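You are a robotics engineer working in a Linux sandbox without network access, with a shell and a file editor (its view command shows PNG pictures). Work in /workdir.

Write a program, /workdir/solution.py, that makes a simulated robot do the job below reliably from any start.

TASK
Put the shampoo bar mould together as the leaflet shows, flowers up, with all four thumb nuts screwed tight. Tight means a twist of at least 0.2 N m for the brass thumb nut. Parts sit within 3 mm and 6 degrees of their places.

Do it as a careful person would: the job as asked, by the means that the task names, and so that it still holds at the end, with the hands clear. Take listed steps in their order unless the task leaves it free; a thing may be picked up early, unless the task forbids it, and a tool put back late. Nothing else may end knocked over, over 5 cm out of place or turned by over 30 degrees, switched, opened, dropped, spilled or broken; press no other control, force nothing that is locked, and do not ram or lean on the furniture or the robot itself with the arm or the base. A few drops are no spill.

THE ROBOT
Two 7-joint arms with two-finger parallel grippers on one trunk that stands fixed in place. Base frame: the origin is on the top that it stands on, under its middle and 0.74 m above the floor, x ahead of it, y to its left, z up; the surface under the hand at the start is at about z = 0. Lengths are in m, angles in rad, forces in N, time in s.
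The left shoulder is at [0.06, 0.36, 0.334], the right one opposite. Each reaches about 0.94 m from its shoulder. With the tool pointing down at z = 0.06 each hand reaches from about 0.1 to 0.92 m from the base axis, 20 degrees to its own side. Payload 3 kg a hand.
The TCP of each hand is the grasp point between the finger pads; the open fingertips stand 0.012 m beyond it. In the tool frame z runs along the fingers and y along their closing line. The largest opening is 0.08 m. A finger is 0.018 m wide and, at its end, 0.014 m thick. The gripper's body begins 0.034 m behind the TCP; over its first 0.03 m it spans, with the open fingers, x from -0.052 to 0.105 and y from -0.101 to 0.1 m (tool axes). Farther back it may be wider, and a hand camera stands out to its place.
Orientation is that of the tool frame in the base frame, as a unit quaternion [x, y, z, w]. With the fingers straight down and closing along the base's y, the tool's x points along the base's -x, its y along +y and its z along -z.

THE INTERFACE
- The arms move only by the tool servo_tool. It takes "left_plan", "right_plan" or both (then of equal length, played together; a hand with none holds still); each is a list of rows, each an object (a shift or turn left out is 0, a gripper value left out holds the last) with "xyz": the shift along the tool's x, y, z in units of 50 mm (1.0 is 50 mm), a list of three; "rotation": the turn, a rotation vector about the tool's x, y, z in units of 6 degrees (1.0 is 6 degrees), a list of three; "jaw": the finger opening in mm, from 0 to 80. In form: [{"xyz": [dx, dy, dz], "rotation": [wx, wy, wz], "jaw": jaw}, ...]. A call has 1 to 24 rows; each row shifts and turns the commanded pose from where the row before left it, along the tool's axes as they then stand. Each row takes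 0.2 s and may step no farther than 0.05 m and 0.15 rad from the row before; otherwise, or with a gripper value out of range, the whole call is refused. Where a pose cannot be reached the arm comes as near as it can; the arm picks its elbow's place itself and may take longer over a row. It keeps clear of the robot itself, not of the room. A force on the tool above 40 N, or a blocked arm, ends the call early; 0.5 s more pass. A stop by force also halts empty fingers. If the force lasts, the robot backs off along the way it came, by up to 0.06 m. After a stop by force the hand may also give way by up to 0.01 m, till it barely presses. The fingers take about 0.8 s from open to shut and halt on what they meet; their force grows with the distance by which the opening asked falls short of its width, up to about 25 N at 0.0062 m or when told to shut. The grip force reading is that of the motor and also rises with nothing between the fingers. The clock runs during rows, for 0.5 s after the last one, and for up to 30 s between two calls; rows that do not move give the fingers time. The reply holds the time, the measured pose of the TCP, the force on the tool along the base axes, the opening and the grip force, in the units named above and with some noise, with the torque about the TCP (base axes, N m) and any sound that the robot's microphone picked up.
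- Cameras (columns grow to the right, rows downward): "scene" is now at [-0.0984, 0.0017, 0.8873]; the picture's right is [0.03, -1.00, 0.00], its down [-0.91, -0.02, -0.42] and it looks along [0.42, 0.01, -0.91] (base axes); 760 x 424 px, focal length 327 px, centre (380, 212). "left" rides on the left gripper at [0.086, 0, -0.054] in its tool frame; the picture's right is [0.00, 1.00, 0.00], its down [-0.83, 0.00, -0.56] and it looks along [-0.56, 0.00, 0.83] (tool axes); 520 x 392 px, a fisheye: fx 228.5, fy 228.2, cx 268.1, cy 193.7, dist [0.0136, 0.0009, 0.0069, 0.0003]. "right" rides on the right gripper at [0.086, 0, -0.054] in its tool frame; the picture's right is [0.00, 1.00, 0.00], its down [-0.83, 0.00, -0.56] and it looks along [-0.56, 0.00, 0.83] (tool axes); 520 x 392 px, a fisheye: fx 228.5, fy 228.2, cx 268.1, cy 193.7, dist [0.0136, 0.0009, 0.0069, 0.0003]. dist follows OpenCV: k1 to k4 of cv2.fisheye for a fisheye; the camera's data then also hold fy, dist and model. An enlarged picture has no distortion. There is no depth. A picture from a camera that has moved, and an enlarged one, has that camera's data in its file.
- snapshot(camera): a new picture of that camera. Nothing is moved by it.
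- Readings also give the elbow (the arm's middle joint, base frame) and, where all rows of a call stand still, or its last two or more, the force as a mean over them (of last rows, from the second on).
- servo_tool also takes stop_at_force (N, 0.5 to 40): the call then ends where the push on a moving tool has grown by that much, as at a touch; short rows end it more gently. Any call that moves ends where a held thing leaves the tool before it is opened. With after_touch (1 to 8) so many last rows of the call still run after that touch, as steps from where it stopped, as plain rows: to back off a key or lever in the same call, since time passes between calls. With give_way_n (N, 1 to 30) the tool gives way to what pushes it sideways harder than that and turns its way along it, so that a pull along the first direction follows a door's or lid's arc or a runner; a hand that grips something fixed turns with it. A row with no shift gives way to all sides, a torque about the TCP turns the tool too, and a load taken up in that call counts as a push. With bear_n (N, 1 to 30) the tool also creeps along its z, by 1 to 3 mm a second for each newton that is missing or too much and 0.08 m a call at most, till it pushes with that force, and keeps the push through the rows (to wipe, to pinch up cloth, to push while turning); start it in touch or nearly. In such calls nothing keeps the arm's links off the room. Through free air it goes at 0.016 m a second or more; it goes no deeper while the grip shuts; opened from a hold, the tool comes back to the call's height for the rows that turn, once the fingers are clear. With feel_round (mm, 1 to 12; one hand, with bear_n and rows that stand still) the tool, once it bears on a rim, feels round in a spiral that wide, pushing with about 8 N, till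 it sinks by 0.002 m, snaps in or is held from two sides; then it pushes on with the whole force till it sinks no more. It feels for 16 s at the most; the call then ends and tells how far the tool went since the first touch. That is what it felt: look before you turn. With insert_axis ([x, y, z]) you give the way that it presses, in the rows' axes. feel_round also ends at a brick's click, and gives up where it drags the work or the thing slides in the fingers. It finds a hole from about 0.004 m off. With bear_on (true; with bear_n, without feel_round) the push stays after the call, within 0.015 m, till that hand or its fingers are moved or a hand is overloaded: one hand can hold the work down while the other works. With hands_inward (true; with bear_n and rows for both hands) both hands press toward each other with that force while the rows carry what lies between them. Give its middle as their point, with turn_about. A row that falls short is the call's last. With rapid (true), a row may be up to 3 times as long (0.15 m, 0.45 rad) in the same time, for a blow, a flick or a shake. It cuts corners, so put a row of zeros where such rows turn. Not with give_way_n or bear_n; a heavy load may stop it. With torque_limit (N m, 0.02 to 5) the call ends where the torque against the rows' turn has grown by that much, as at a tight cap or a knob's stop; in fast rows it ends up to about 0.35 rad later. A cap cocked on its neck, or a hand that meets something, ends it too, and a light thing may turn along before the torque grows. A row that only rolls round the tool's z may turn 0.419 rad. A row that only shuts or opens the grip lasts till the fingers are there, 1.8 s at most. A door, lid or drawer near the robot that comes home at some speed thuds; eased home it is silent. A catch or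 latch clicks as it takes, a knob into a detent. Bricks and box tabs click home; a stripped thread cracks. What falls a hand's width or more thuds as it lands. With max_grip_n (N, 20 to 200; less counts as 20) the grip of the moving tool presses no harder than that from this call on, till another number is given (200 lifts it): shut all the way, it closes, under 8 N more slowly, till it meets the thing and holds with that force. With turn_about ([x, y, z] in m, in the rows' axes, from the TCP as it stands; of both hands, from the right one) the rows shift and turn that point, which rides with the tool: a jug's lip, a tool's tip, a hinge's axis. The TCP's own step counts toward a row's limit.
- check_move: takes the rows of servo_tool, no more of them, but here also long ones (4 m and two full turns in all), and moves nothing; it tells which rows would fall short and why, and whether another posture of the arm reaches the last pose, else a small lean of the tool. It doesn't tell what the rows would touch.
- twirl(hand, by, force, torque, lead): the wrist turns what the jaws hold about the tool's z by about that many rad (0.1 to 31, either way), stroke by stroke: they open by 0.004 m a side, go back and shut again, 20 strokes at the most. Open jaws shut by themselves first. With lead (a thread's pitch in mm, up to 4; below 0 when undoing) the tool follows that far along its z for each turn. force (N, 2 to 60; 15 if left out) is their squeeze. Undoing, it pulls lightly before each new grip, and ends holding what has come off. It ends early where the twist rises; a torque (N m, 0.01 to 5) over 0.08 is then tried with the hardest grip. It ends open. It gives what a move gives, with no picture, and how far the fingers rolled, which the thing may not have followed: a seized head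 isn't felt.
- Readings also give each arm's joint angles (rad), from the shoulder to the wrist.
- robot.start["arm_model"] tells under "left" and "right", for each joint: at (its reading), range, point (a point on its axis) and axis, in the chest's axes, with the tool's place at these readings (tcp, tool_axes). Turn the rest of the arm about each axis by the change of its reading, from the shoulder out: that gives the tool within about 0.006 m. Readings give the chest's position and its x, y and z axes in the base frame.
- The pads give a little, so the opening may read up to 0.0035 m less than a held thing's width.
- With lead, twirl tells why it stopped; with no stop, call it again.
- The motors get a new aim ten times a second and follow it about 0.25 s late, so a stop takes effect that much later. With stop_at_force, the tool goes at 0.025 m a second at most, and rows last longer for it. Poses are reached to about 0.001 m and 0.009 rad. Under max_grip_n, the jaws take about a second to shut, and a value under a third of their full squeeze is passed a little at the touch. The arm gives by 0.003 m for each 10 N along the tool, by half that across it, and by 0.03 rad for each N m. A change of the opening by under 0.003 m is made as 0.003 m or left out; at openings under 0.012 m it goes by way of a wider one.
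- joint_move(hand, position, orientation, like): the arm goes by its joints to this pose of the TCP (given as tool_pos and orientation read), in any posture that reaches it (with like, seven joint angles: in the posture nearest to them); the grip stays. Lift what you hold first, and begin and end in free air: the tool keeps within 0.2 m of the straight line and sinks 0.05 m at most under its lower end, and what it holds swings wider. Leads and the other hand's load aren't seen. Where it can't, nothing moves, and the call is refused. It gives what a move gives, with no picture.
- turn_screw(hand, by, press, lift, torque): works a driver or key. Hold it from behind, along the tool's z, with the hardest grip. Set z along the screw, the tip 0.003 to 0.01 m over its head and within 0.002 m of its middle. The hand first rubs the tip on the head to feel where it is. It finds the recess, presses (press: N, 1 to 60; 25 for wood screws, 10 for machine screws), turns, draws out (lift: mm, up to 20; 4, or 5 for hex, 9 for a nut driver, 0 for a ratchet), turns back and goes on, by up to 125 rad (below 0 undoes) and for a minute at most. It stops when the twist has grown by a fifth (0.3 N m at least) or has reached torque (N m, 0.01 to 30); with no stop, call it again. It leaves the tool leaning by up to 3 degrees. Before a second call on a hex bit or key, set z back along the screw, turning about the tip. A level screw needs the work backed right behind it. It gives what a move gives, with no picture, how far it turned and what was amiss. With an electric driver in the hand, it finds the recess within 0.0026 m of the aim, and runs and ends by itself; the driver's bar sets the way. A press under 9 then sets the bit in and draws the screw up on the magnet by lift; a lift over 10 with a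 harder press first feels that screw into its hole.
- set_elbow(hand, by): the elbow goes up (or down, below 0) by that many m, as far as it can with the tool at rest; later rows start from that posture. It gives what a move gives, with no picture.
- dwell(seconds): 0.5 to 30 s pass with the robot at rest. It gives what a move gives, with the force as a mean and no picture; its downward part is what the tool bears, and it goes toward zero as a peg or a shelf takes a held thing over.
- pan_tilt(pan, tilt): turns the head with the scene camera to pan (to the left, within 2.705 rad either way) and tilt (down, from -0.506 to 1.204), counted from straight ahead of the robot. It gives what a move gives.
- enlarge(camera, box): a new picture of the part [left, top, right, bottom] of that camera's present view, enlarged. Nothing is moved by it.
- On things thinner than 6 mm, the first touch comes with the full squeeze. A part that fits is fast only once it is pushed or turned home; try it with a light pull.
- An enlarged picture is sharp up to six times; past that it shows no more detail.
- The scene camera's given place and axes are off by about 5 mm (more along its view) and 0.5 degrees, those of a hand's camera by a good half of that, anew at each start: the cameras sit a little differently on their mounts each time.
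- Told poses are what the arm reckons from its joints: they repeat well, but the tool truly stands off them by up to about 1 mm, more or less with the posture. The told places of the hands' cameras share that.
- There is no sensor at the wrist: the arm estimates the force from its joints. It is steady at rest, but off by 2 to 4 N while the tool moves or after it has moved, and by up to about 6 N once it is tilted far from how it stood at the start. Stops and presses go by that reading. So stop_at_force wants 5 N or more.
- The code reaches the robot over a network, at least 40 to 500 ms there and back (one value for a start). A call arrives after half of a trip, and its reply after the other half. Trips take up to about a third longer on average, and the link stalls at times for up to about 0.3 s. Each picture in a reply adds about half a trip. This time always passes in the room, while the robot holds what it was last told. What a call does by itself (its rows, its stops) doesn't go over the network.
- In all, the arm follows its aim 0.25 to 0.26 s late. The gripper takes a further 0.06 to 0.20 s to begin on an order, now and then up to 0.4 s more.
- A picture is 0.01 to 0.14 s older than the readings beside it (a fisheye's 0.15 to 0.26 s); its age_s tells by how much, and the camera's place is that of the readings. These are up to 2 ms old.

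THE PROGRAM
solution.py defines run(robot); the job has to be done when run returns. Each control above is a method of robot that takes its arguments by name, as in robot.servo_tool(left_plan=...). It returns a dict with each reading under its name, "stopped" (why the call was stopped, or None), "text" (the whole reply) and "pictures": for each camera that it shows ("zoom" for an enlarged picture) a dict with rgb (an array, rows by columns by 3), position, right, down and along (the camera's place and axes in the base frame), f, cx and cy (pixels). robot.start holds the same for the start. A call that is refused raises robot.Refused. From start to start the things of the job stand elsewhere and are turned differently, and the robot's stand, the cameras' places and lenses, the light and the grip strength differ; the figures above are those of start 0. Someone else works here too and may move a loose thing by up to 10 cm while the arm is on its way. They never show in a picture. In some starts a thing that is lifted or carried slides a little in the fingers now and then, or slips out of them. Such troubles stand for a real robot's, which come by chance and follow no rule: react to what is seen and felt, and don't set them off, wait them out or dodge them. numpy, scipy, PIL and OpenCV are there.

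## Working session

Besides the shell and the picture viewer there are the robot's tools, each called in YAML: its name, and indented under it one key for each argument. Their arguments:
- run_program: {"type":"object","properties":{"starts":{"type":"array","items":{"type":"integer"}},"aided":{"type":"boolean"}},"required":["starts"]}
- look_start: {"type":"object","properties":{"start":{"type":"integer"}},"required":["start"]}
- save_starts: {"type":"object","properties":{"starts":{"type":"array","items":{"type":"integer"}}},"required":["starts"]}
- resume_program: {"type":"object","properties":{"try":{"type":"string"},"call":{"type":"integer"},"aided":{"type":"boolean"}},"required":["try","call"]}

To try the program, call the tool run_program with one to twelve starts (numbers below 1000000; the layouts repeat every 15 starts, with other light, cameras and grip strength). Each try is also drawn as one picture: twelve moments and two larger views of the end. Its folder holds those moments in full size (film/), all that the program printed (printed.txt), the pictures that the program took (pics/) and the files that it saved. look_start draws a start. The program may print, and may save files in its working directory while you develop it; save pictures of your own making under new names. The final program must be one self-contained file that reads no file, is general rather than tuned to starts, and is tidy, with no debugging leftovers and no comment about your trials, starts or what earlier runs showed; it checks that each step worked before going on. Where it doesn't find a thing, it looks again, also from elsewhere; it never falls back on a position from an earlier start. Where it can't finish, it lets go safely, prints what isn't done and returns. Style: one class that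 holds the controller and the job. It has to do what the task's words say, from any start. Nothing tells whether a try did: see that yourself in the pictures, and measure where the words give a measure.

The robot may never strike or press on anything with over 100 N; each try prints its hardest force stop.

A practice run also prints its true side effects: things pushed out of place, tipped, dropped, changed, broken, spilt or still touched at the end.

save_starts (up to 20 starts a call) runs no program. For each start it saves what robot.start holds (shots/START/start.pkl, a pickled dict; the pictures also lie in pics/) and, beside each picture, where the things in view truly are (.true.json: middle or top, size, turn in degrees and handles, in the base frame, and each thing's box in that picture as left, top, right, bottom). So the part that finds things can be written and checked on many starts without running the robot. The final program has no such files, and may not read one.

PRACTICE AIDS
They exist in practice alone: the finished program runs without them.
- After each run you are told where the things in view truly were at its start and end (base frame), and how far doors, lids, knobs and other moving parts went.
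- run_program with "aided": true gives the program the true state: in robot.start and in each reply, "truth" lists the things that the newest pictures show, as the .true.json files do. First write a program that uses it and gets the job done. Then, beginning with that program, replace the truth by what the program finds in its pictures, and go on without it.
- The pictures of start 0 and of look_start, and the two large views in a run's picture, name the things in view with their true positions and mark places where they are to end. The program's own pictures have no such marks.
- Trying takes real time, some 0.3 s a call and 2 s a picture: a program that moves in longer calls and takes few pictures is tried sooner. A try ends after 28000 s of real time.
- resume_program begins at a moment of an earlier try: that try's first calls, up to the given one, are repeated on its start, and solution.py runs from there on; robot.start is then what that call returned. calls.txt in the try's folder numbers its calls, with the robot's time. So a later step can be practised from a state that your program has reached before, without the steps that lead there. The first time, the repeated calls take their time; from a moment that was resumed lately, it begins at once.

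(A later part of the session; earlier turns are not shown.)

```bash
cd /workdir; sed -n 520,810p src/m_job.py; cat src/y_log.py
```

```text
            view = self.look(hand)
            if not self.measure_loose(view, part, 2 if look else 5):
                self.loose = [lying for lying in self.loose if lying is not part]
                raise RuntimeError(f"the {part.kind} isn't where it was")
            for lying in () if look else self.loose:
                if lying is not part and gap(boxes_of(lying), boxes_of(part), 0.05) < 0.05:
                    self.measure_loose(view, lying, 3)
            pick = self.pick_up(hand, part, plan.grip, self.obstacles(hand, part))
            if not pick:
                return None
            near = shifted(pick.tool, NEAR * pick.way)
            if apart(near, self.arms[hand].aim, 0.05) < 2 * MM:
                return pick
            self.reach(hand, near, step=0.015, jaw=pick.opening, rest=1)
        raise RuntimeError(f"the {part.kind} doesn't stay in its place")

    def take(self, plan):
        """Grip the part and lift it. Tells whether the plan still held at a close look."""
        hand, part, pick = plan.hand, plan.part, self.close_in(plan)
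        if not pick:
            return False
        self.reach(hand, pick.tool, step=0.005, stop_at_force=8)
        self.loose = [lying for lying in self.loose if lying is not part]
        gripped = inverse(plan.grip.pose)
        self.held = Record(kind=part.kind, hand=hand, pose=gripped, gripped=gripped)
        self.servo(hand, [jaw_row(0)])
        self.check_grip()
        self.reach(hand, shifted(pick.tool, 0.015 * pick.way), step=0.005, stop_at_force=15)
        self.reach(hand, pick.hover)
        self.check_grip()
        return True

    def release(self, hand, opening):
        self.servo(hand, [jaw_row(opening)])
        self.held = None
        self.reach(hand, shifted(self.arms[hand].aim, HOVER * UP), step=0.025, rest=1)

    def stage(self, plan):
        """Set the held part down on the free spot that the plan names."""
        hand, kind = plan.hand, self.held.kind
        self.travel(hand, plan.put.hover)
        self.reach(hand, shifted(plan.put.tool, 0.04 * UP), rest=1)
        self.check_grip()
        self.measure_held(self.look(hand))
        tool = plan.goal @ inverse(self.held.pose)
        self.reach(hand, shifted(tool, 0.012 * UP), step=0.02)
        self.slide(hand, shifted(tool, -0.5 * MM * UP), step=0.004, stop_at_force=6)
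        self.loose.append(Record(kind=kind, pose=on_mat(plan.goal)))
        self.release(hand, plan.put.opening)

    def measure_fitting(self, hand, doubt):
        self.check_grip()
        view = self.look(hand)
        self.measure_base(hand, view, doubt)
        self.measure_held(view)

    def line_up(self, hand, seat, goal):
        """Hold the part just over its guides, looking again until it needs no correction."""
        for look in range(4):
            put = self.set_down(hand, seat.kind, self.base @ goal, inverse(self.held.pose),
                                self.obstacles(hand), seat.drop)
            if not put:
                raise RuntimeError(f"the {seat.kind} can't be fitted as it is held")
            put.ready = shifted(put.tool, (seat.entry - put.height + 7 * MM) * UP)
            if look == 3 or look and apart(put.ready, self.arms[hand].aim, 0.1) < 2.5 * MM:
                return put
            self.reach(hand, put.ready, rest=1)
            if apart(self.tool(hand), put.ready, 0) > 1.8 * MM:
                self.arms[hand].aim = self.tool(hand)
            self.measure_fitting(hand, 1)

    def left_to_go(self, hand, seat):
        """How much deeper the held part has to go before it may be let go."""
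        self.measure_fitting(hand, 1)
        return self.proud(seat, self.tool(hand) @ self.held.pose) - seat.drop - 1.5 * MM

    def push_in(self, hand, seat, tool):
        """Lower the hand to a pose, once more and harder if the part stops just short of it."""
        for force in (9, 12):
            self.slide(hand, tool, step=0.005, stop_at_force=force)
            left = self.left_to_go(hand, seat)
            if not 0 < left < 2 * MM:
                break
        return left <= 0

    def steer_in(self, hand, seat):
        """Slide a nut from its rod's tip toward the middle under a light push, until it sinks."""
        for _ in range(3):
            miss = (self.base @ seat.pose - self.tool(hand) @ self.held.pose)[:3, 3] * [1, 1, 0]
            shift = (miss + 0.7 * MM * unit(miss)) @ self.tool(hand)[:3, :3]
            self.servo(hand, still_rows(2) + [{"xyz": (shift / 4 / 0.05).tolist()}] * 4 + still_rows(2),
                       bear_n=8)
            self.arms[hand].aim = self.tool(hand)
            if self.left_to_go(hand, seat) <= 0:
                return True
        return False

    def lower(self, plan, seat):
        """Lower the held part until its guides have it, a hair aside each time that it is blocked."""
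        hand, goal = plan.hand, inverse(self.base) @ plan.goal
        self.travel(hand, shifted(plan.put.tool, seat.entry * UP))
        self.measure_fitting(hand, 4)
        for dither in DITHERS:
            put = self.line_up(hand, seat, goal)
            aside = plan.goal[:3, :3] @ dither
            self.reach(hand, shifted(put.ready, aside - 3 * MM * UP))
            if (self.push_in(hand, seat, shifted(put.tool, aside - (put.height == 0) * MM * UP))
                    or seat.kind == "thumb nut" and self.steer_in(hand, seat)):
                return put
            self.slide(hand, shifted(self.arms[hand].aim, (put.ready - self.tool(hand))[2, 3] * UP),
                       step=0.01)
        self.refused.append((hand, put.tool))
        raise RuntimeError(f"the {seat.kind} doesn't go in")

    def insert(self, plan, seat):
        """Fit the held part and let go; if it sticks on its way down, press it home."""
        hand, put = plan.hand, self.lower(plan, seat)
        self.release(hand, put.opening)
        clear, pose = self.arms[hand].aim, self.measure_seated(hand, seat, 1)
        for force in (10, 20):
            if self.proud(seat, pose) > seat.proud:
                self.servo(hand, [jaw_row(0)])
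                self.slide(hand, shifted(put.tool, -put.height * UP), step=0.005, stop_at_force=force)
                self.reach(hand, clear, jaw=put.opening, rest=2)
                pose = self.measure_seated(hand, seat, 1)
        if self.proud(seat, pose) > seat.proud + MM:
            self.loose.append(Record(kind=seat.kind, pose=pose))
            raise RuntimeError(f"the {seat.kind} doesn't sit in its place")
        self.fitted += 1

    # ------------------------------------------------------------ turning the nuts

    def nut_centre(self, seat):
        """Where the hand holds a nut on its rod: with the fingertips just clear of the bar."""
        return apply(self.base @ seat.pose, (FINGERTIP + 3 * MM) * UP)

    def straddle(self, seat):
        """Bring the open fingers round a nut on its rod. Gives the sweep that they can make."""
        sweep = self.plan_turning(seat)
        hover = frame(self.nut_centre(seat) + 0.035 * UP, sweep.yaw) @ DOWNWARD
        self.travel(sweep.hand, hover)
        self.reach(sweep.hand, hover, jaw=NUT_OPENING, rest=1)
        self.centre_on(sweep, seat, 3)
        return sweep

    def centre_on(self, sweep, seat, doubt):
        """Look at a nut on its rod and centre the hand on it. Gives its height over its seat."""
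        height = self.proud(seat, self.measure_seated(sweep.hand, seat, doubt))
        self.reach(sweep.hand, frame(self.nut_centre(seat), sweep.yaw) @ DOWNWARD, step=0.005,
                   stop_at_force=10)
        return height

    def stroke(self, hand, turning, returning):
        """Play the rows that turn a nut, open the fingers and play the rows that lead back."""
        if not self.servo(hand, turning + [jaw_row(NUT_OPENING)] + returning):
            self.servo(hand, [jaw_row(NUT_OPENING)])
            self.arms[hand].aim = self.tool(hand)
            raise RuntimeError("the hand was held up at a thumb nut")

    def run_down(self, sweep, seat):
        """Spin a nut down its rod to just over the bar, pressing a little to make the thread bite."""
        for _ in range(80 // sweep.steps):
            steps = int((self.centre_on(sweep, seat, 1) - SLACK) / THREAD_PITCH * 2 * np.pi / ROLL_STEP)
            if steps < 6:
                return
            for done in range(0, min(steps, 4 * sweep.steps), sweep.steps):
                count = min(sweep.steps, steps - done)
                self.stroke(sweep.hand, [jaw_row(0), {"xyz": [0, 0, 0.025]}] + roll_rows(count, ROLL_STEP),
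                            [{"xyz": [0, 0, -0.025]}] + roll_rows(count, -ROLL_STEP))
        raise RuntimeError("a thumb nut doesn't run down its rod")

    def meets_twist(self, sweep):
        """Give a nut one slow stroke. Tells whether it met the twist that counts as tight.

        The stroke goes a little farther than that in any case, as far as the fingers can turn it.
        """
        hand, start = sweep.hand, self.arms[sweep.hand].aim
        self.servo(hand, [jaw_row(0)])
        met = not self.servo(hand, roll_rows(2 * sweep.steps - 4, ROLL_STEP / 2), torque_limit=TIGHT)
        rolled = (heading(start) - heading(self.tool(hand)) + 2 * ROLL_STEP) % (2 * np.pi)
        count = int(rolled / ROLL_STEP) + 1
        self.stroke(hand, roll_rows(4, ROLL_STEP / 2), roll_rows(count, -rolled / count))
        self.arms[hand].aim = self.tool(hand)
        self.reach(hand, start, stop_at_force=10)
        return met

    def tighten(self, sweep, seat):
        """Turn a nut on until it lies on the bar and has met the twist twice running."""
        met = 0
        for _ in range(60 // sweep.steps + 2):
            met = met + 1 if self.meets_twist(sweep) else 0
            if met >= 2 and self.centre_on(sweep, seat, 1) < SLACK:
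                return
        raise RuntimeError("a thumb nut doesn't get tight")

    def screw(self, seat, tight):
        sweep = self.straddle(seat)
        self.run_down(sweep, seat)
        if tight:
            self.tighten(sweep, seat)
        self.reach(sweep.hand, shifted(self.arms[sweep.hand].aim, HOVER * UP), step=0.025)

    # ------------------------------------------------------------ the job

    def set_up(self):
        """Find the room and the base, bring the three cameras to agree and find the parts."""
        self.call("pan_tilt", pan=0.0, tilt=1.15)
        self.head_error, self.base, self.loose = np.eye(4), None, []
        sight = self.head_sight()
        self.room = find_room(sight)
        self.find_base(sight)
        seen = fit(sight.views, self.mould(), self.base, spread(3, 6, 0.5, 0.5)).pose
        for hand in HANDS:
            self.calibrate(hand)
        self.head_error = seen @ inverse(self.base)
        sight = self.head_sight()
        self.room = find_room(sight)
        self.survey(sight)
        self.holders = joined(holder_boxes(part) for part in self.loose if "divider" in part.kind)

    def fill(self, seat):
        """Fit a part to the seat, moving it first if it can't be fitted from where it lies."""
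        for _ in range(6):
            plan, fits = self.choose(seat)
            if not self.held and not self.take(plan):
                continue
            if fits:
                self.insert(plan, seat)
                return
            self.stage(plan)
        raise RuntimeError(f"there is no room to grip the {seat.kind}")

    def recover(self):
        """Withdraw the hand and find out how things stand."""
        if self.held and not self.holding():
            self.servo(self.held.hand, [jaw_row(self.opening(self.held.hand) + 6 * MM)])
            self.held = None
        if self.room and self.holders.size:
            self.survey(self.head_sight())

    def persist(self, step):
        """Try a step until it works. Gives what went wrong last if it never does."""
        trouble = None
        for _ in range(ATTEMPTS):
            try:
                if trouble:
                    self.recover()
                step()
                return None
            except RuntimeError as error:
                trouble = error
        return trouble

    def clear_away(self):
        """Set down what is still held and take both hands away."""
        if self.held:
            around = {hand: self.obstacles(hand) for hand in HANDS}
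            plan = self.plan_staging(self.held, None, around)
            if plan:
                self.stage(plan)
        for hand in sorted(HANDS, key=lambda hand: hand != self.working):
            self.park(hand)

    def steps(self):
        """The leaflet's steps. A bar would tip if one nut pressed it before the other is down."""
        def fitting(seat):
            return f"fit a {seat.kind}", functools.partial(self.fill, seat)

        def screwing(seat, tight):
            return f"{'tighten' if tight else 'run down'} a thumb nut", functools.partial(self.screw, seat, tight)

        steps = [("find the parts", self.set_up)] + [fitting(seat) for seat in SEATS[:-4]]
        for first, second in (SEATS[-4:-2], SEATS[-2:]):
            steps += [fitting(first), screwing(first, False), fitting(second), screwing(second, True),
                      screwing(first, True)]
        return steps

    def work(self):
        steps = self.steps()
        for index, (_, step) in enumerate(steps):
            trouble = self.persist(step)
            if trouble:
                print(f"Stopped, as {trouble}. Not done:", "; ".join(name for name, _ in steps[index:]))
                break
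        trouble = self.persist(self.clear_away)
        if trouble:
            print(f"The hands aren't clear, as {trouble}.")


def run(robot):
    MouldAssembler(robot).work()


# ================================================================ development only
import pickle, traceback, time as _time, sys, base64, zlib
np.set_printoptions(precision=1, suppress=True, linewidth=220)
LOG = open("log.txt", "w")
def log(*a):
    print(*a, file=LOG, flush=True)
def six(T): return np.r_[T[:3, 3] * 1000, np.degrees(Rotation.from_matrix(T[:3, :3]).as_euler("ZYX"))]
NAMES = {"mould base": "base", "brass thumb nut": "thumb nut"}
COUNT = Record(calls=0, views=0, fits=[], truth=None)
CAP = 1e9
MAX_MISHAPS = 9
QUIET = {"fit_mount"}
_make_view, _fit = make_view, fit
def make_view(picture):
    view = _make_view(picture)
    view.number = COUNT.views = COUNT.views + 1
    pickle.dump({**{k: v for k, v in picture.items() if k != "rgb"}, "jpg": cv2.imencode(".png", np.asarray(picture["rgb"]))[1], "truth": COUNT.truth}, open("v%03d.pkl" % view.number, "wb"))
    return view
def kind_of(form): return next((k for k, v in SHAPES.items() if v is form), "?")
def truths(kind): return [x for x in COUNT.truth or () if NAMES.get(x["name"], x["name"]) == kind]
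def versus(kind, pose):
    c, th = apply(pose, SHAPES[kind].middle + (0.0352 * UP if kind == "base" else 0)), truths(kind)
    if not th: return ""
    x = min(th, key=lambda x: np.linalg.norm(c - x["centre"]))
    return "truth-est %s yaw %.1f tilt %s" % ((x["centre"] - c) * 1000, wrap(x["yaw"] - heading(pose) / DEG, 180), x["tilt"])
def fit(views, members, pose, doubt, screens=(), axes=np.eye(3), rough=True):
    r = _fit(views, members, pose, doubt, screens, axes, rough)
    callers = [sys._getframe(k).f_code.co_name for k in (1, 2, 3)]
    if set(callers) & QUIET: return r
    kind = kind_of(members[0][0])
    COUNT.fits.append(dict(views=[(v.number, v.pose, v.screens) for v in views], members=[(kind_of(f), a) for f, a in members], pose=pose, doubt=doubt, screens=list(screens), axes=axes, rough=rough, result=r.pose))
    d = np.r_[axes.T @ (r.pose[:3, 3] - pose[:3, 3]) * 1000, np.degrees(axes.T @ turn_between(pose, r.pose))]
    who = next((c for c in callers if c not in ("fit_resting", "<genexpr>", "<listcomp>", "near")), "")
    log("    fit#%d v%s %s %s %s d %s sup %.2f sure %.2f n %.0f" % (len(COUNT.fits) - 1, ",".join(str(v.number) for v in views), who, kind, six(r.pose), d, r.support, sureness(r), r.amount), versus(kind, r.pose))
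    return r
class Quit(Exception): pass
STATE = "arms body head_error working held room base holders loose fitted refused".split()

class Logged(MouldAssembler):
    mishaps = 0
    def call(self, control, **a):
        if self.reading["time"] > CAP: raise Quit("time cap")
        try:
            r = super().call(control, **a)
        except RuntimeError as e:
            COUNT.calls += 1
            log("  REFUSED", e, a if control == "joint_move" else ""); raise
        COUNT.calls += 1
        if r.get("truth") is not None and r.get("pictures"): COUNT.truth = r["truth"]
        h = a.get("hand") or next((h for h in HANDS if h + "_plan" in a), None)
        if h:
            extra = {k: v for k, v in a.items() if k not in ("hand", "position", "orientation", "like") and "plan" not in k}
            if "like" in a and np.abs(self.angles(h) - a["like"]).max() > 0.1: extra["unlike"] = (self.angles(h) - a["like"]).round(2).tolist()
            t = r["text"]
            log("  %d %.1fs %s %s %s w %.1f F %s T %s %s %s" % (COUNT.calls, r["time"], control[:5], h[0], six(self.tool(h) @ DOWNWARD), self.opening(h) * 1000, np.array(r[h + "_contact_force"]), np.round(r[h + "_wrist_torque"], 2).tolist(), extra or "", "STOP " + r["stopped"][:110] if r["stopped"] else ""))
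            odd = [l for l in t.split("\n") if l and not l.startswith(("left_", "right_", "time", "chest", "head", "truth", "right joints", "left joints", "hardest", "stops so", "stopped in"))]
            if odd: log("      |", " / ".join(odd)[:600])
        return r
    def take(self, plan):
        log("TAKE", plan.part.kind, six(plan.part.pose), plan.hand, "grip", six(plan.grip.pose @ DOWNWARD), "roll %.0f cost %.1f open %.0f/%.0f drop %.1f" % (plan.grip.roll / DEG, plan.cost, plan.pick.opening / MM, plan.put.opening / MM, plan.put.height / MM), "goal", six(plan.goal))
        return super().take(plan)
    def survey(self, sight):
        super().survey(sight)
        log("SURVEY missing", [k for k in KINDS if self.missing(k)])
        for p in self.loose: log("     ", p.kind, six(p.pose), versus(p.kind, p.pose))
    def measure_seated(self, hand, seat, doubt):
        pose = super().measure_seated(hand, seat, doubt)
        log("    proud %.1f" % (self.proud(seat, pose) / MM))
        return pose
    def persist(self, step):
        name = getattr(step, "func", step).__name__
        kind = step.args[0].kind if hasattr(step, "args") else ""
        def logged():
            try:
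                step()
            except RuntimeError as e:
                log("MISHAP", e, [(x["centre"], x["yaw"], x["tilt"]) for x in truths(kind)]); print("mishap at call", COUNT.calls, name, kind, ":", e)
                self.mishaps += 1
                if self.mishaps > MAX_MISHAPS: raise Quit("too many mishaps")
                raise
        t = _time.time()
        try:
            return super().persist(logged)
        finally:
            pickle.dump(COUNT.fits, open("fits.pkl", "wb"))
            pickle.dump({k: getattr(self, k) for k in STATE}, open("state%03d.pkl" % COUNT.calls, "wb"))
            log("DONE", name, kind, "fitted", self.fitted, "call", COUNT.calls, "t %.0f real %.0f s" % (self.reading["time"], _time.time() - t))
    def recover(self):
        try:
            super().recover()
        except RuntimeError as e:
            log("RECOVERY FAILED", e); print("recovery failed at call", COUNT.calls, e); raise
    def calibrate(self, hand):
        super().calibrate(hand)
        log("MOUNT", hand, six(self.arms[hand].mount), six(self.base))

def revive(robot, blob, cls=None):
    job = (cls or Job).__new__(cls or Job)
    job.robot, job.reading = robot, robot.start
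    vars(job).update(pickle.loads(zlib.decompress(base64.b64decode(blob))))
    if "left_tool_pos" not in job.reading: job.call("dwell", seconds=0.5)
    for h in HANDS: job.arms[h].aim = job.tool(h)
    return job

def main(robot):
    job = Job(robot)
    return job, job.work

def run(robot):
    job, work = main(robot)
    try:
        work()
    except Quit as e:
        print("QUIT", e)
    except Exception:
        print(traceback.format_exc()[-900:])
    print("fitted", job.fitted, "calls", COUNT.calls, "views", COUNT.views, "time", job.reading["time"])
    pickle.dump(COUNT.fits, open("fits.pkl", "wb"))
Job = Logged
```

```bash
cd /workdir; cat src/a_geometry.py src/b_shapes.py src/e_arm.py
```

```text
"""Put the shampoo bar mould together as its leaflet shows.

Parts are found by their colour and outline, measured by fitting their known shapes to the
edges in the pictures, carried to their seats on the base and checked there.
"""
import functools
import itertools
from types import SimpleNamespace as Record

import cv2
import numpy as np
from scipy.spatial.transform import Rotation

MM = 0.001
DEG = np.pi / 180
UP = np.array([0.0, 0.0, 1.0])


# ---------------------------------------------------------------- poses and boxes

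def changed(record, **fields):
    return Record(**{**vars(record), **fields})


def frame(xyz=(0, 0, 0), yaw=0.0, pitch=0.0, roll=0.0):
    """A pose as a 4 x 4 matrix."""
    pose = np.eye(4)
    pose[:3, :3] = Rotation.from_euler("ZYX", [yaw, pitch, roll]).as_matrix()
    pose[:3, 3] = xyz
    return pose


def inverse(pose):
    return np.linalg.inv(pose)


def apply(pose, points):
    return np.asarray(points, float) @ pose[:3, :3].T + pose[:3, 3]


def shifted(pose, by):
    moved = pose.copy()
    moved[:3, 3] += by
    return moved


def nudged(pose, twist, axes, about):
    """The pose shifted by twist[:3] and turned by twist[3:] about a point, in the given axes."""
    turn = Rotation.from_rotvec(axes @ twist[3:]).as_matrix()
    moved = np.eye(4)
    moved[:3, :3] = turn @ pose[:3, :3]
    moved[:3, 3] = about + turn @ (pose[:3, 3] - about) + axes @ twist[:3]
    return moved


def turn_between(first, second):
    """The rotation vector from one pose to another, in the axes that both are given in."""
    return Rotation.from_matrix(second[:3, :3] @ first[:3, :3].T).as_rotvec()


def apart(first, second, lever):
    """How far two poses differ at a point that lies the lever's length from their origin."""
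    return np.linalg.norm(np.r_[(first - second)[:3, 3], lever * turn_between(first, second)])


def unit(vectors):
    return vectors / (np.linalg.norm(vectors, axis=-1, keepdims=True) + 1e-12)


def wrap(angle, period=2 * np.pi):
    return (angle + period / 2) % period - period / 2


def heading(pose):
    return np.arctan2(pose[1, 0], pose[0, 0])


def blocks(limits):
    """Boxes from rows of (x0, x1, y0, y1, z0, z1) in mm. A box is centre, half size and axes."""
    limits = np.sort(np.array(limits, float).reshape(-1, 3, 2), axis=2) * MM
    axes = np.tile(np.eye(3).ravel(), (len(limits), 1))
    return np.hstack([limits.mean(2), (limits[..., 1] - limits[..., 0]) / 2, axes])


def placed(boxes, pose, grow=0.0):
    axes = pose[:3, :3] @ boxes[:, 6:].reshape(-1, 3, 3)
    return np.hstack([apply(pose, boxes[:, :3]), boxes[:, 3:6] + grow, axes.reshape(-1, 9)])


def joined(groups):
    return np.vstack([np.zeros((0, 15))] + list(groups))


def corners(boxes):
    signs = np.array(list(itertools.product((-1, 1), repeat=3)))
    offsets = np.einsum("bij,bkj->bki", boxes[:, 6:].reshape(-1, 3, 3), signs * boxes[:, None, 3:6])
    return boxes[:, None, :3] + offsets


def gap(first, second, far=0.03):
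    """The least distance between two sets of boxes, below 0 where they overlap, at most far."""
    extent = [np.einsum("bij,bj->bi", np.abs(b[:, 6:].reshape(-1, 3, 3)), b[:, 3:6])
              for b in (first, second)]
    apart = np.abs(first[:, None, :3] - second[None, :, :3]) - extent[0][:, None] - extent[1][None]
    rows, columns = np.nonzero(apart.max(2) < far)
    if not len(rows):
        return far
    first, second = first[rows], second[columns]
    a, b = (boxes[:, 6:].reshape(-1, 3, 3).transpose(0, 2, 1) for boxes in (first, second))
    across = np.cross(a[:, :, None], b[:, None]).reshape(-1, 9, 3)
    across = np.where(np.linalg.norm(across, axis=2, keepdims=True) > 1e-4, unit(across), a[:, :1])
    axes = np.concatenate([a, b, across], axis=1)
    distance = np.abs(np.einsum("pki,pi->pk", axes, first[:, :3] - second[:, :3]))
    for sides, boxes in ((a, first), (b, second)):
        distance -= np.einsum("pkj,pj->pk", np.abs(axes @ sides.transpose(0, 2, 1)), boxes[:, 3:6])
    return min(far, distance.max(1).min())


def hidden(points, eye, boxes):
    """Which points a box hides from the eye."""
    covered = np.zeros(len(points), bool)
    rays = points - eye
    for box in boxes:
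        axes = box[6:].reshape(3, 3)
        start, step = (eye - box[:3]) @ axes, rays @ axes + 1e-12
        near, far = (-box[3:6] - start) / step, (box[3:6] - start) / step
        enter, leave = np.minimum(near, far).max(1), np.maximum(near, far).min(1)
        covered |= (enter < leave) & (enter < 1) & (leave > 0)
    return covered


# ---------------------------------------------------------------- the kit, in mm
# A part's frame lies in the middle of its underside, x along its length and z up.
# An edge sample is a row of point, direction, the normals of its two faces, the ways across
# these faces, and the radius of a round side whose outline it stands for.

SPACING = 2.0
MAT = 8.2
BOARD = 19.5
ROD_TOP = 90.0
RODS = [(x, y) for x in (-100.1, 100.1) for y in (-76.2, 76.2)]
PINS = [(x, y) for x in (-54.0, 54.0) for y in (-27.0, 27.0)]


def samples(points, along, normals, ways, radius=0.0):
    columns = [np.asarray(points) * MM, along, *normals, *(np.asarray(way) * MM for way in ways)]
    rows = np.hstack([np.broadcast_to(column, (len(points), 3)) for column in columns])
    return np.hstack([rows, np.full((len(rows), 1), radius * MM)])


def line(start, end, normals, ways, radius=0.0):
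    start, end = np.array(start, float), np.array(end, float)
    length = np.linalg.norm(end - start)
    count = int(length / SPACING) if length > 2.5 else 0
    points = start + np.outer((np.arange(count) + 0.5) / max(count, 1), end - start)
    return samples(points, unit(end - start), normals, ways, radius)


def rim(centre, radius, side, width, depth, face=1):
    """The rim of a disc (side 1) or a hole (side -1) on the top (face 1) or underside (face -1)."""
    angles = np.linspace(0, 2 * np.pi, max(16, int(2 * np.pi * radius / SPACING)), endpoint=False)
    out = np.stack([np.cos(angles), np.sin(angles), 0 * angles], 1)
    return samples(np.array(centre) + radius * out, np.cross(UP, out), (face * UP, side * out),
                   (-side * width * out, -face * depth * UP))


def post(x, y, radius, low, high):
    none = (np.zeros(3), np.zeros(3))
    return np.vstack([line((x, y, low), (x, y, high), none, none, side * radius)
                      for side in (-1, 1)])


def prism(outline, thickness):
    """The edges of a board whose face has this outline of (x, z), running anticlockwise."""
    outline = np.insert(np.array(outline, float), 1, 0.0, axis=1)
    ahead, behind = np.roll(outline, -1, 0) - outline, np.roll(outline, 1, 0) - outline
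    outward = unit(np.cross([0, 1, 0], ahead))
    half = np.array([0, thickness / 2, 0])
    edges = []
    for index, corner in enumerate(outline):
        for side in (-1, 1):
            edges.append(line(corner + side * half, corner + ahead[index] + side * half,
                              (side * unit(half), outward[index]),
                              (-min(12, np.ptp(outline[:, 2])) * outward[index], -2 * side * half)))
        edges.append(line(corner - half, corner + half, (outward[index], outward[index - 1]),
                          (ahead[index], behind[index])))
    return np.vstack(edges)


def shape(size, edges, limits):
    size = np.array(size) * MM
    return Record(size=size, middle=size * UP / 2, edges=np.vstack(edges), boxes=blocks(limits))


def panel(length, thickness, height, upper=(), lower=(), ears=(0, 0), bevel=1.5):
    """A wall or divider with notches (middle, width, depth) and ears (length, height)."""
    def notched(notches, level, way):
        points = []
        for middle, width, depth in sorted(notches, reverse=way < 0):
            first, last = middle - way * width / 2, middle + way * width / 2
            points += [(first - way * bevel, level), (first, level + way * bevel),
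                       (first, level + way * depth), (last, level + way * depth),
                       (last, level + way * bevel), (last + way * bevel, level)]
        return points

    end, body, shoulder = length / 2, length / 2 - ears[0], height - ears[1]
    side = [(body, 0), (body, shoulder), (end, shoulder)] if ears[0] else [(end, 0)]
    outline = (notched(lower, 0, 1) + side + [(end, height)] + notched(upper, height, -1)
               + [(-end, height)] + [(-x, z) for x, z in side[::-1]])
    cuts = sorted({-end, -body, body, end} | {middle + way * width / 2 for way in (-1, 1)
                                              for middle, width, _ in (*upper, *lower)})
    limits = []
    for first, last in zip(cuts, cuts[1:]):
        cut = [sum(depth for middle, width, depth in notches
                   if abs(first + last - 2 * middle) < width) for notches in (lower, upper)]
        low = shoulder if abs(first + last) > 2 * body else cut[0]
        limits.append((first, last, -thickness / 2, thickness / 2, low, height - cut[1]))
    return shape((length, thickness, height), [prism(outline, thickness)], limits)


def slab(length, width, height):
    outline = [(-length / 2, 0), (length / 2, 0), (length / 2, height), (-length / 2, height)]
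    return prism(outline, width), (-length / 2, length / 2, -width / 2, width / 2, 0, height)


def drilled(length, width, height, hole_at, radius):
    edges, limits = slab(length, width, height)
    holes = [rim((x, 0, z), radius, -1, 6, 50, face) for x in (-hole_at, hole_at)
             for z, face in ((0, -1), (height, 1))]
    return shape((length, width, height), [edges] + holes, [limits])


def mould_base():
    edges, limits = slab(236, 190, BOARD)
    rods = [post(x, y, 3, BOARD + 6, ROD_TOP - 3) for x, y in RODS]
    posts = [(x - 2, x + 2, y - 2, y + 2, BOARD, top)
             for places, top in ((RODS, ROD_TOP), (PINS, BOARD + 10)) for x, y in places]
    return shape((236, 190, BOARD), [edges] + rods, [limits] + posts)


def thumb_nut():
    rims = [rim((0, 0, 14), 11.25, 1, 8, 50), rim((0, 0, 14), 3.3, -1, 8, 50)]
    return shape((26, 26, 14), rims, [(-10.5, 10.5, -4, 4, 0, 14), (-4, 4, -10.5, 10.5, 0, 14),
                                      (-8, 8, -8, 8, 0, 14)])


SHAPES = {
    "base": mould_base(),
    "flower plate": drilled(156, 48, 9.6, 54, 3.5),
    "short wall": panel(152, 12, 51, upper=[(-58.2, 13.2, 23.3), (0, 5, 16), (58.2, 13.2, 23.3)]),
    "long wall": panel(220, 12, 46.3, upper=[(-27, 5, 15.6), (27, 5, 15.6)],
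                       lower=[(-85.15, 13.2, 23.3), (85.15, 13.2, 23.3)]),
    "long divider": panel(182, 4, 45.8, upper=[(-27, 5, 18.5), (27, 5, 18.5)], ears=(12.7, 15.1)),
    "short divider": panel(128, 4, 35, lower=[(0, 5, 17.5)], ears=(12.8, 14.4)),
    "clamp bar": drilled(176, 20, 12, 76.2, 3.75),
    "thumb nut": thumb_nut(),
    "leaflet": panel(423.5, 1, 300),
    "mat": panel(320, 800, MAT),
}


def boxes_of(part):
    return placed(SHAPES[part.kind].boxes, part.pose)


def holder_boxes(divider):
    """The low holders that a divider stands in at first."""
    half = SHAPES[divider.kind].size[0] / 2 / MM - 22
    return placed(blocks([(-half, half, -10, 10, 0, 10)]), divider.pose)


def on_mat(pose):
    """The pose laid level on the mat."""
    return frame([*pose[:2, 3], MAT * MM], heading(pose))


def grounded(form, pose):
    """The pose raised or lowered until the shape's lowest corner is at height 0."""
    return shifted(pose, -corners(placed(form.boxes, pose))[..., 2].min() * UP)


def make_seat(kind, x, y, level, yaw, entry, drop, proud=2.0):
    """A part's place on the base, with three heights over it: where the part first meets its
    guides, from where it may be left to slide down them, and where it may come to rest."""
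    return Record(kind=kind, pose=frame(np.array([x, y, BOARD + level]) * MM, yaw * DEG),
                  entry=entry * MM, drop=drop * MM, proud=proud * MM)


SEATS = [
    *(make_seat("flower plate", 0, y, 0, 0, 10, 6.5, 3) for y in (-27, 27)),
    *(make_seat("short wall", x, 0, -5, 90, 15, 1.5) for x in (-85.15, 85.15)),
    *(make_seat("long wall", 0, y, 0, 0, 46, 6) for y in (-58.2, 58.2)),
    make_seat("long divider", 0, 0, 0, 0, 46, 4),
    *(make_seat("short divider", x, 0, 10.2, 90, 36, 6) for x in (-27, 27)),
    *(make_seat("clamp bar", x, 0, 46.8, 90, 24, 10) for x in (-100.1, 100.1)),
    *(make_seat("thumb nut", x, y, 59.0, 0, 11.5, 5.8, 7) for x, y in RODS),
]


# ---------------------------------------------------------------- the arms

HANDS = ("left", "right")
DOWNWARD = np.diag([-1.0, 1.0, -1.0, 1.0])
FINGERTIP = 12 * MM
WIDE_OPEN = 80 * MM
REST = np.array([0.9, -0.2, -0.88, 1.5, 0, 1.85, 0])
JOINT_MARGIN = np.array([0.1, 0.1, 1.8, 0.02, 1.6, 0.1, 0.15])
HEAD_POST = blocks([(-27, 27, -27, 27, 0, 450), (-48, 48, -48, 48, 0, 20)])
PEDESTAL = blocks([(-150, 70, -92, 92, 0, 25), (-110, 55, -58, 58, 25, 145),
                   (-48, 48, -48, 48, 145, 300)])
PALM = blocks([(-20, 20, -92, 92, -110, -34), (-19, 19, -102, 102, -115, -42),
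               (-53, -30, -17, 17, -86, -47), (76, 113, -17, 17, -85, -47),
               (30, 90, -8, 8, -100, -68), (-25, 25, -92, 92, -155, -115),
               (-42, 42, -42, 42, -280, -95)])


def other(hand):
    return HANDS[1 - HANDS.index(hand)]


@functools.cache
def fingers(opening):
    """The two fingers in the tool frame."""
    inner = opening / 2 / MM
    return blocks([(-wide, wide, side * inner, side * (inner + thick), low, high)
                   for wide, thick, low, high in ((9, 14, -4, 12), (10, 19, -12, -4),
                                                  (10.5, 27, -34, -12)) for side in (-1, 1)])


def jaw_row(opening):
    return {"jaw": float(min(opening, WIDE_OPEN) / MM)}


def still_rows(count):
    return [{"xyz": [0, 0, 0]} for _ in range(count)]


def roll_rows(count, angle):
    return [{"rotation": [0, 0, angle / (6 * DEG)]} for _ in range(count)]


def pose_of(axes, position):
    pose = frame(position)
    pose[:3, :3] = Rotation.from_matrix(np.array(axes).T).as_matrix()
    return pose


def camera_pose(picture):
    return pose_of([picture["right"], picture["down"], picture["along"]], picture["position"])


def make_arm(start, hand):
    """An arm's joints and its camera's told mount, from what the robot says at the start."""
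    model, chest = start["arm_model"][hand], pose_of(start["chest axes"], start["chest position"])
    tool = chest @ pose_of(model["tool_axes"], model["tcp"])
    points, limits = apply(chest, model["point"]), np.array(model["range"]).T
    side, lens = np.sign(points[1, 1]), make_lens(start["pictures"][hand])
    told = shifted(tool, np.array(start[hand + "_tool_pos"]) - tool[:3, 3])
    return Record(side=side, zero=np.array(model["at"]), points=points, tool=tool,
                  axes=unit(np.array(model["axis"]) @ chest[:3, :3].T),
                  low=limits[0] + JOINT_MARGIN, high=limits[1] - JOINT_MARGIN,
                  pedestal=placed(PEDESTAL, frame(points[1] * [1, 1, 0])),
                  aim=told, lens=lens, camera=inverse(told) @ lens.pose, mount=np.eye(4))


def forward(arm, angles):
    """The tool's pose and each joint's point and axis at these joint angles."""
    turns = Rotation.from_rotvec(arm.axes * (angles - arm.zero)[:, None]).as_matrix()
    turn, shift, points, axes = np.eye(3), np.zeros(3), [], []
    for point, axis, step in zip(arm.points, arm.axes, turns):
        points.append(turn @ point + shift)
        axes.append(turn @ axis)
        turn = turn @ step
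        shift = points[-1] - turn @ point
    pose = np.eye(4)
    pose[:3, :3], pose[:3, 3] = turn, shift
    return pose @ arm.tool, np.array(points), np.array(axes)


def posture(arm, tool):
    """Joint angles that reach the pose with the elbow up, or None."""
    wrist = apply(tool, [0, 0, -0.2]) - arm.points[1]
    bearing = np.arctan2(wrist[1], wrist[0])
    middle = (arm.low[6] + arm.high[6]) / 2
    roll = middle + wrap(arm.side * (heading(tool @ DOWNWARD) - bearing) - middle)
    angles = np.array([-arm.side * bearing, 0.3, 0, 2.2, 0, 0.65, roll])
    for _ in range(16):
        pose, points, axes = forward(arm, angles)
        miss = np.r_[tool[:3, 3] - pose[:3, 3], 0.3 * turn_between(pose, tool)]
        if np.linalg.norm(miss) < 2e-4:
            bent = angles[3] > 0.7
            return angles if bent and np.all((angles > arm.low) & (angles < arm.high)) else None
        rates = np.vstack([np.cross(axes, pose[:3, 3] - points).T, 0.3 * axes.T])
        step = rates.T @ np.linalg.solve(rates @ rates.T + 1e-4 * np.eye(6), miss)
        angles = angles + step * min(1, 0.5 / np.abs(step).max())
    return None


def limbs(arm, angles):
    """Boxes for the shoulder, the upper arm, the elbow, the forearm and the wrist."""
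    _, points, axes = forward(arm, angles)
    boxes = []
    for first, last, hinge, reach, wide in ((1, 3, 1, 0, 0.115), (1, 3, 1, 1, 0.05),
                                            (3, 5, 3, 0, 0.11), (3, 5, 5, 1, 0.05),
                                            (5, 6, 5, 1, 0.045)):
        span = points[last] - points[first]
        thin = unit(np.cross(span, axes[hinge]))
        sides = np.column_stack([unit(span), np.cross(thin, unit(span)), thin])
        boxes.append(np.r_[points[first] + reach * span / 2,
                           reach * np.linalg.norm(span) / 2 + 0.045, wide, 0.045, sides.ravel()])
    return np.array(boxes)


def parked_boxes(arm, margin):
    """An arm at rest, with a margin round its limbs. Its shoulder is turned out of the way."""
    return joined([arm.pedestal, placed(limbs(arm, REST), np.eye(4), margin)])


@functools.cache
def grips(kind):
    """Ways to hold a part from above, the plainest first. A grip's pose is the tool's in the part."""
    length, width, height = SHAPES[kind].size / MM
    levels = [2.5, 5.0, 7.5] if height < 20 else [height - 18, height - 12, height - 8]
    rolls = (0, -6, 6, -9, 9) if width < 6 else (0, -9, 9) if 15 < width < 30 else (0,)
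    if kind == "thumb nut":
        offsets, turns, pitches = (0,), range(0, 360, 15), (0, -15, 15, -25, 25, -35, 35, -45, 45)
    else:
        spans = (0, 14, 27, 42, length / 2 - 24, length / 2 - 8, length / 2)
        offsets = sorted({side * span for span in spans for side in (-1, 1)})
        turns, pitches = (0, 180), (0, -12, 12, -24, 24)
    found = []
    for offset, level, turn, pitch, roll in itertools.product(offsets, levels, turns, pitches, rolls):
        tip = np.array([offset, 0, level + 9 * abs(np.sin(pitch * DEG))]) * MM
        pose = frame(tip, turn * DEG, pitch * DEG) @ DOWNWARD @ frame([0, 0, -FINGERTIP])
        found.append(Record(pose=pose, roll=roll * DEG, offset=offset * MM, pitch=pitch * DEG,
                            cost=abs(offset) / 20 + 1.5 * levels.index(level) + abs(pitch) / 6 + abs(roll) / 4))
    return sorted(found, key=lambda grip: grip.cost)
```

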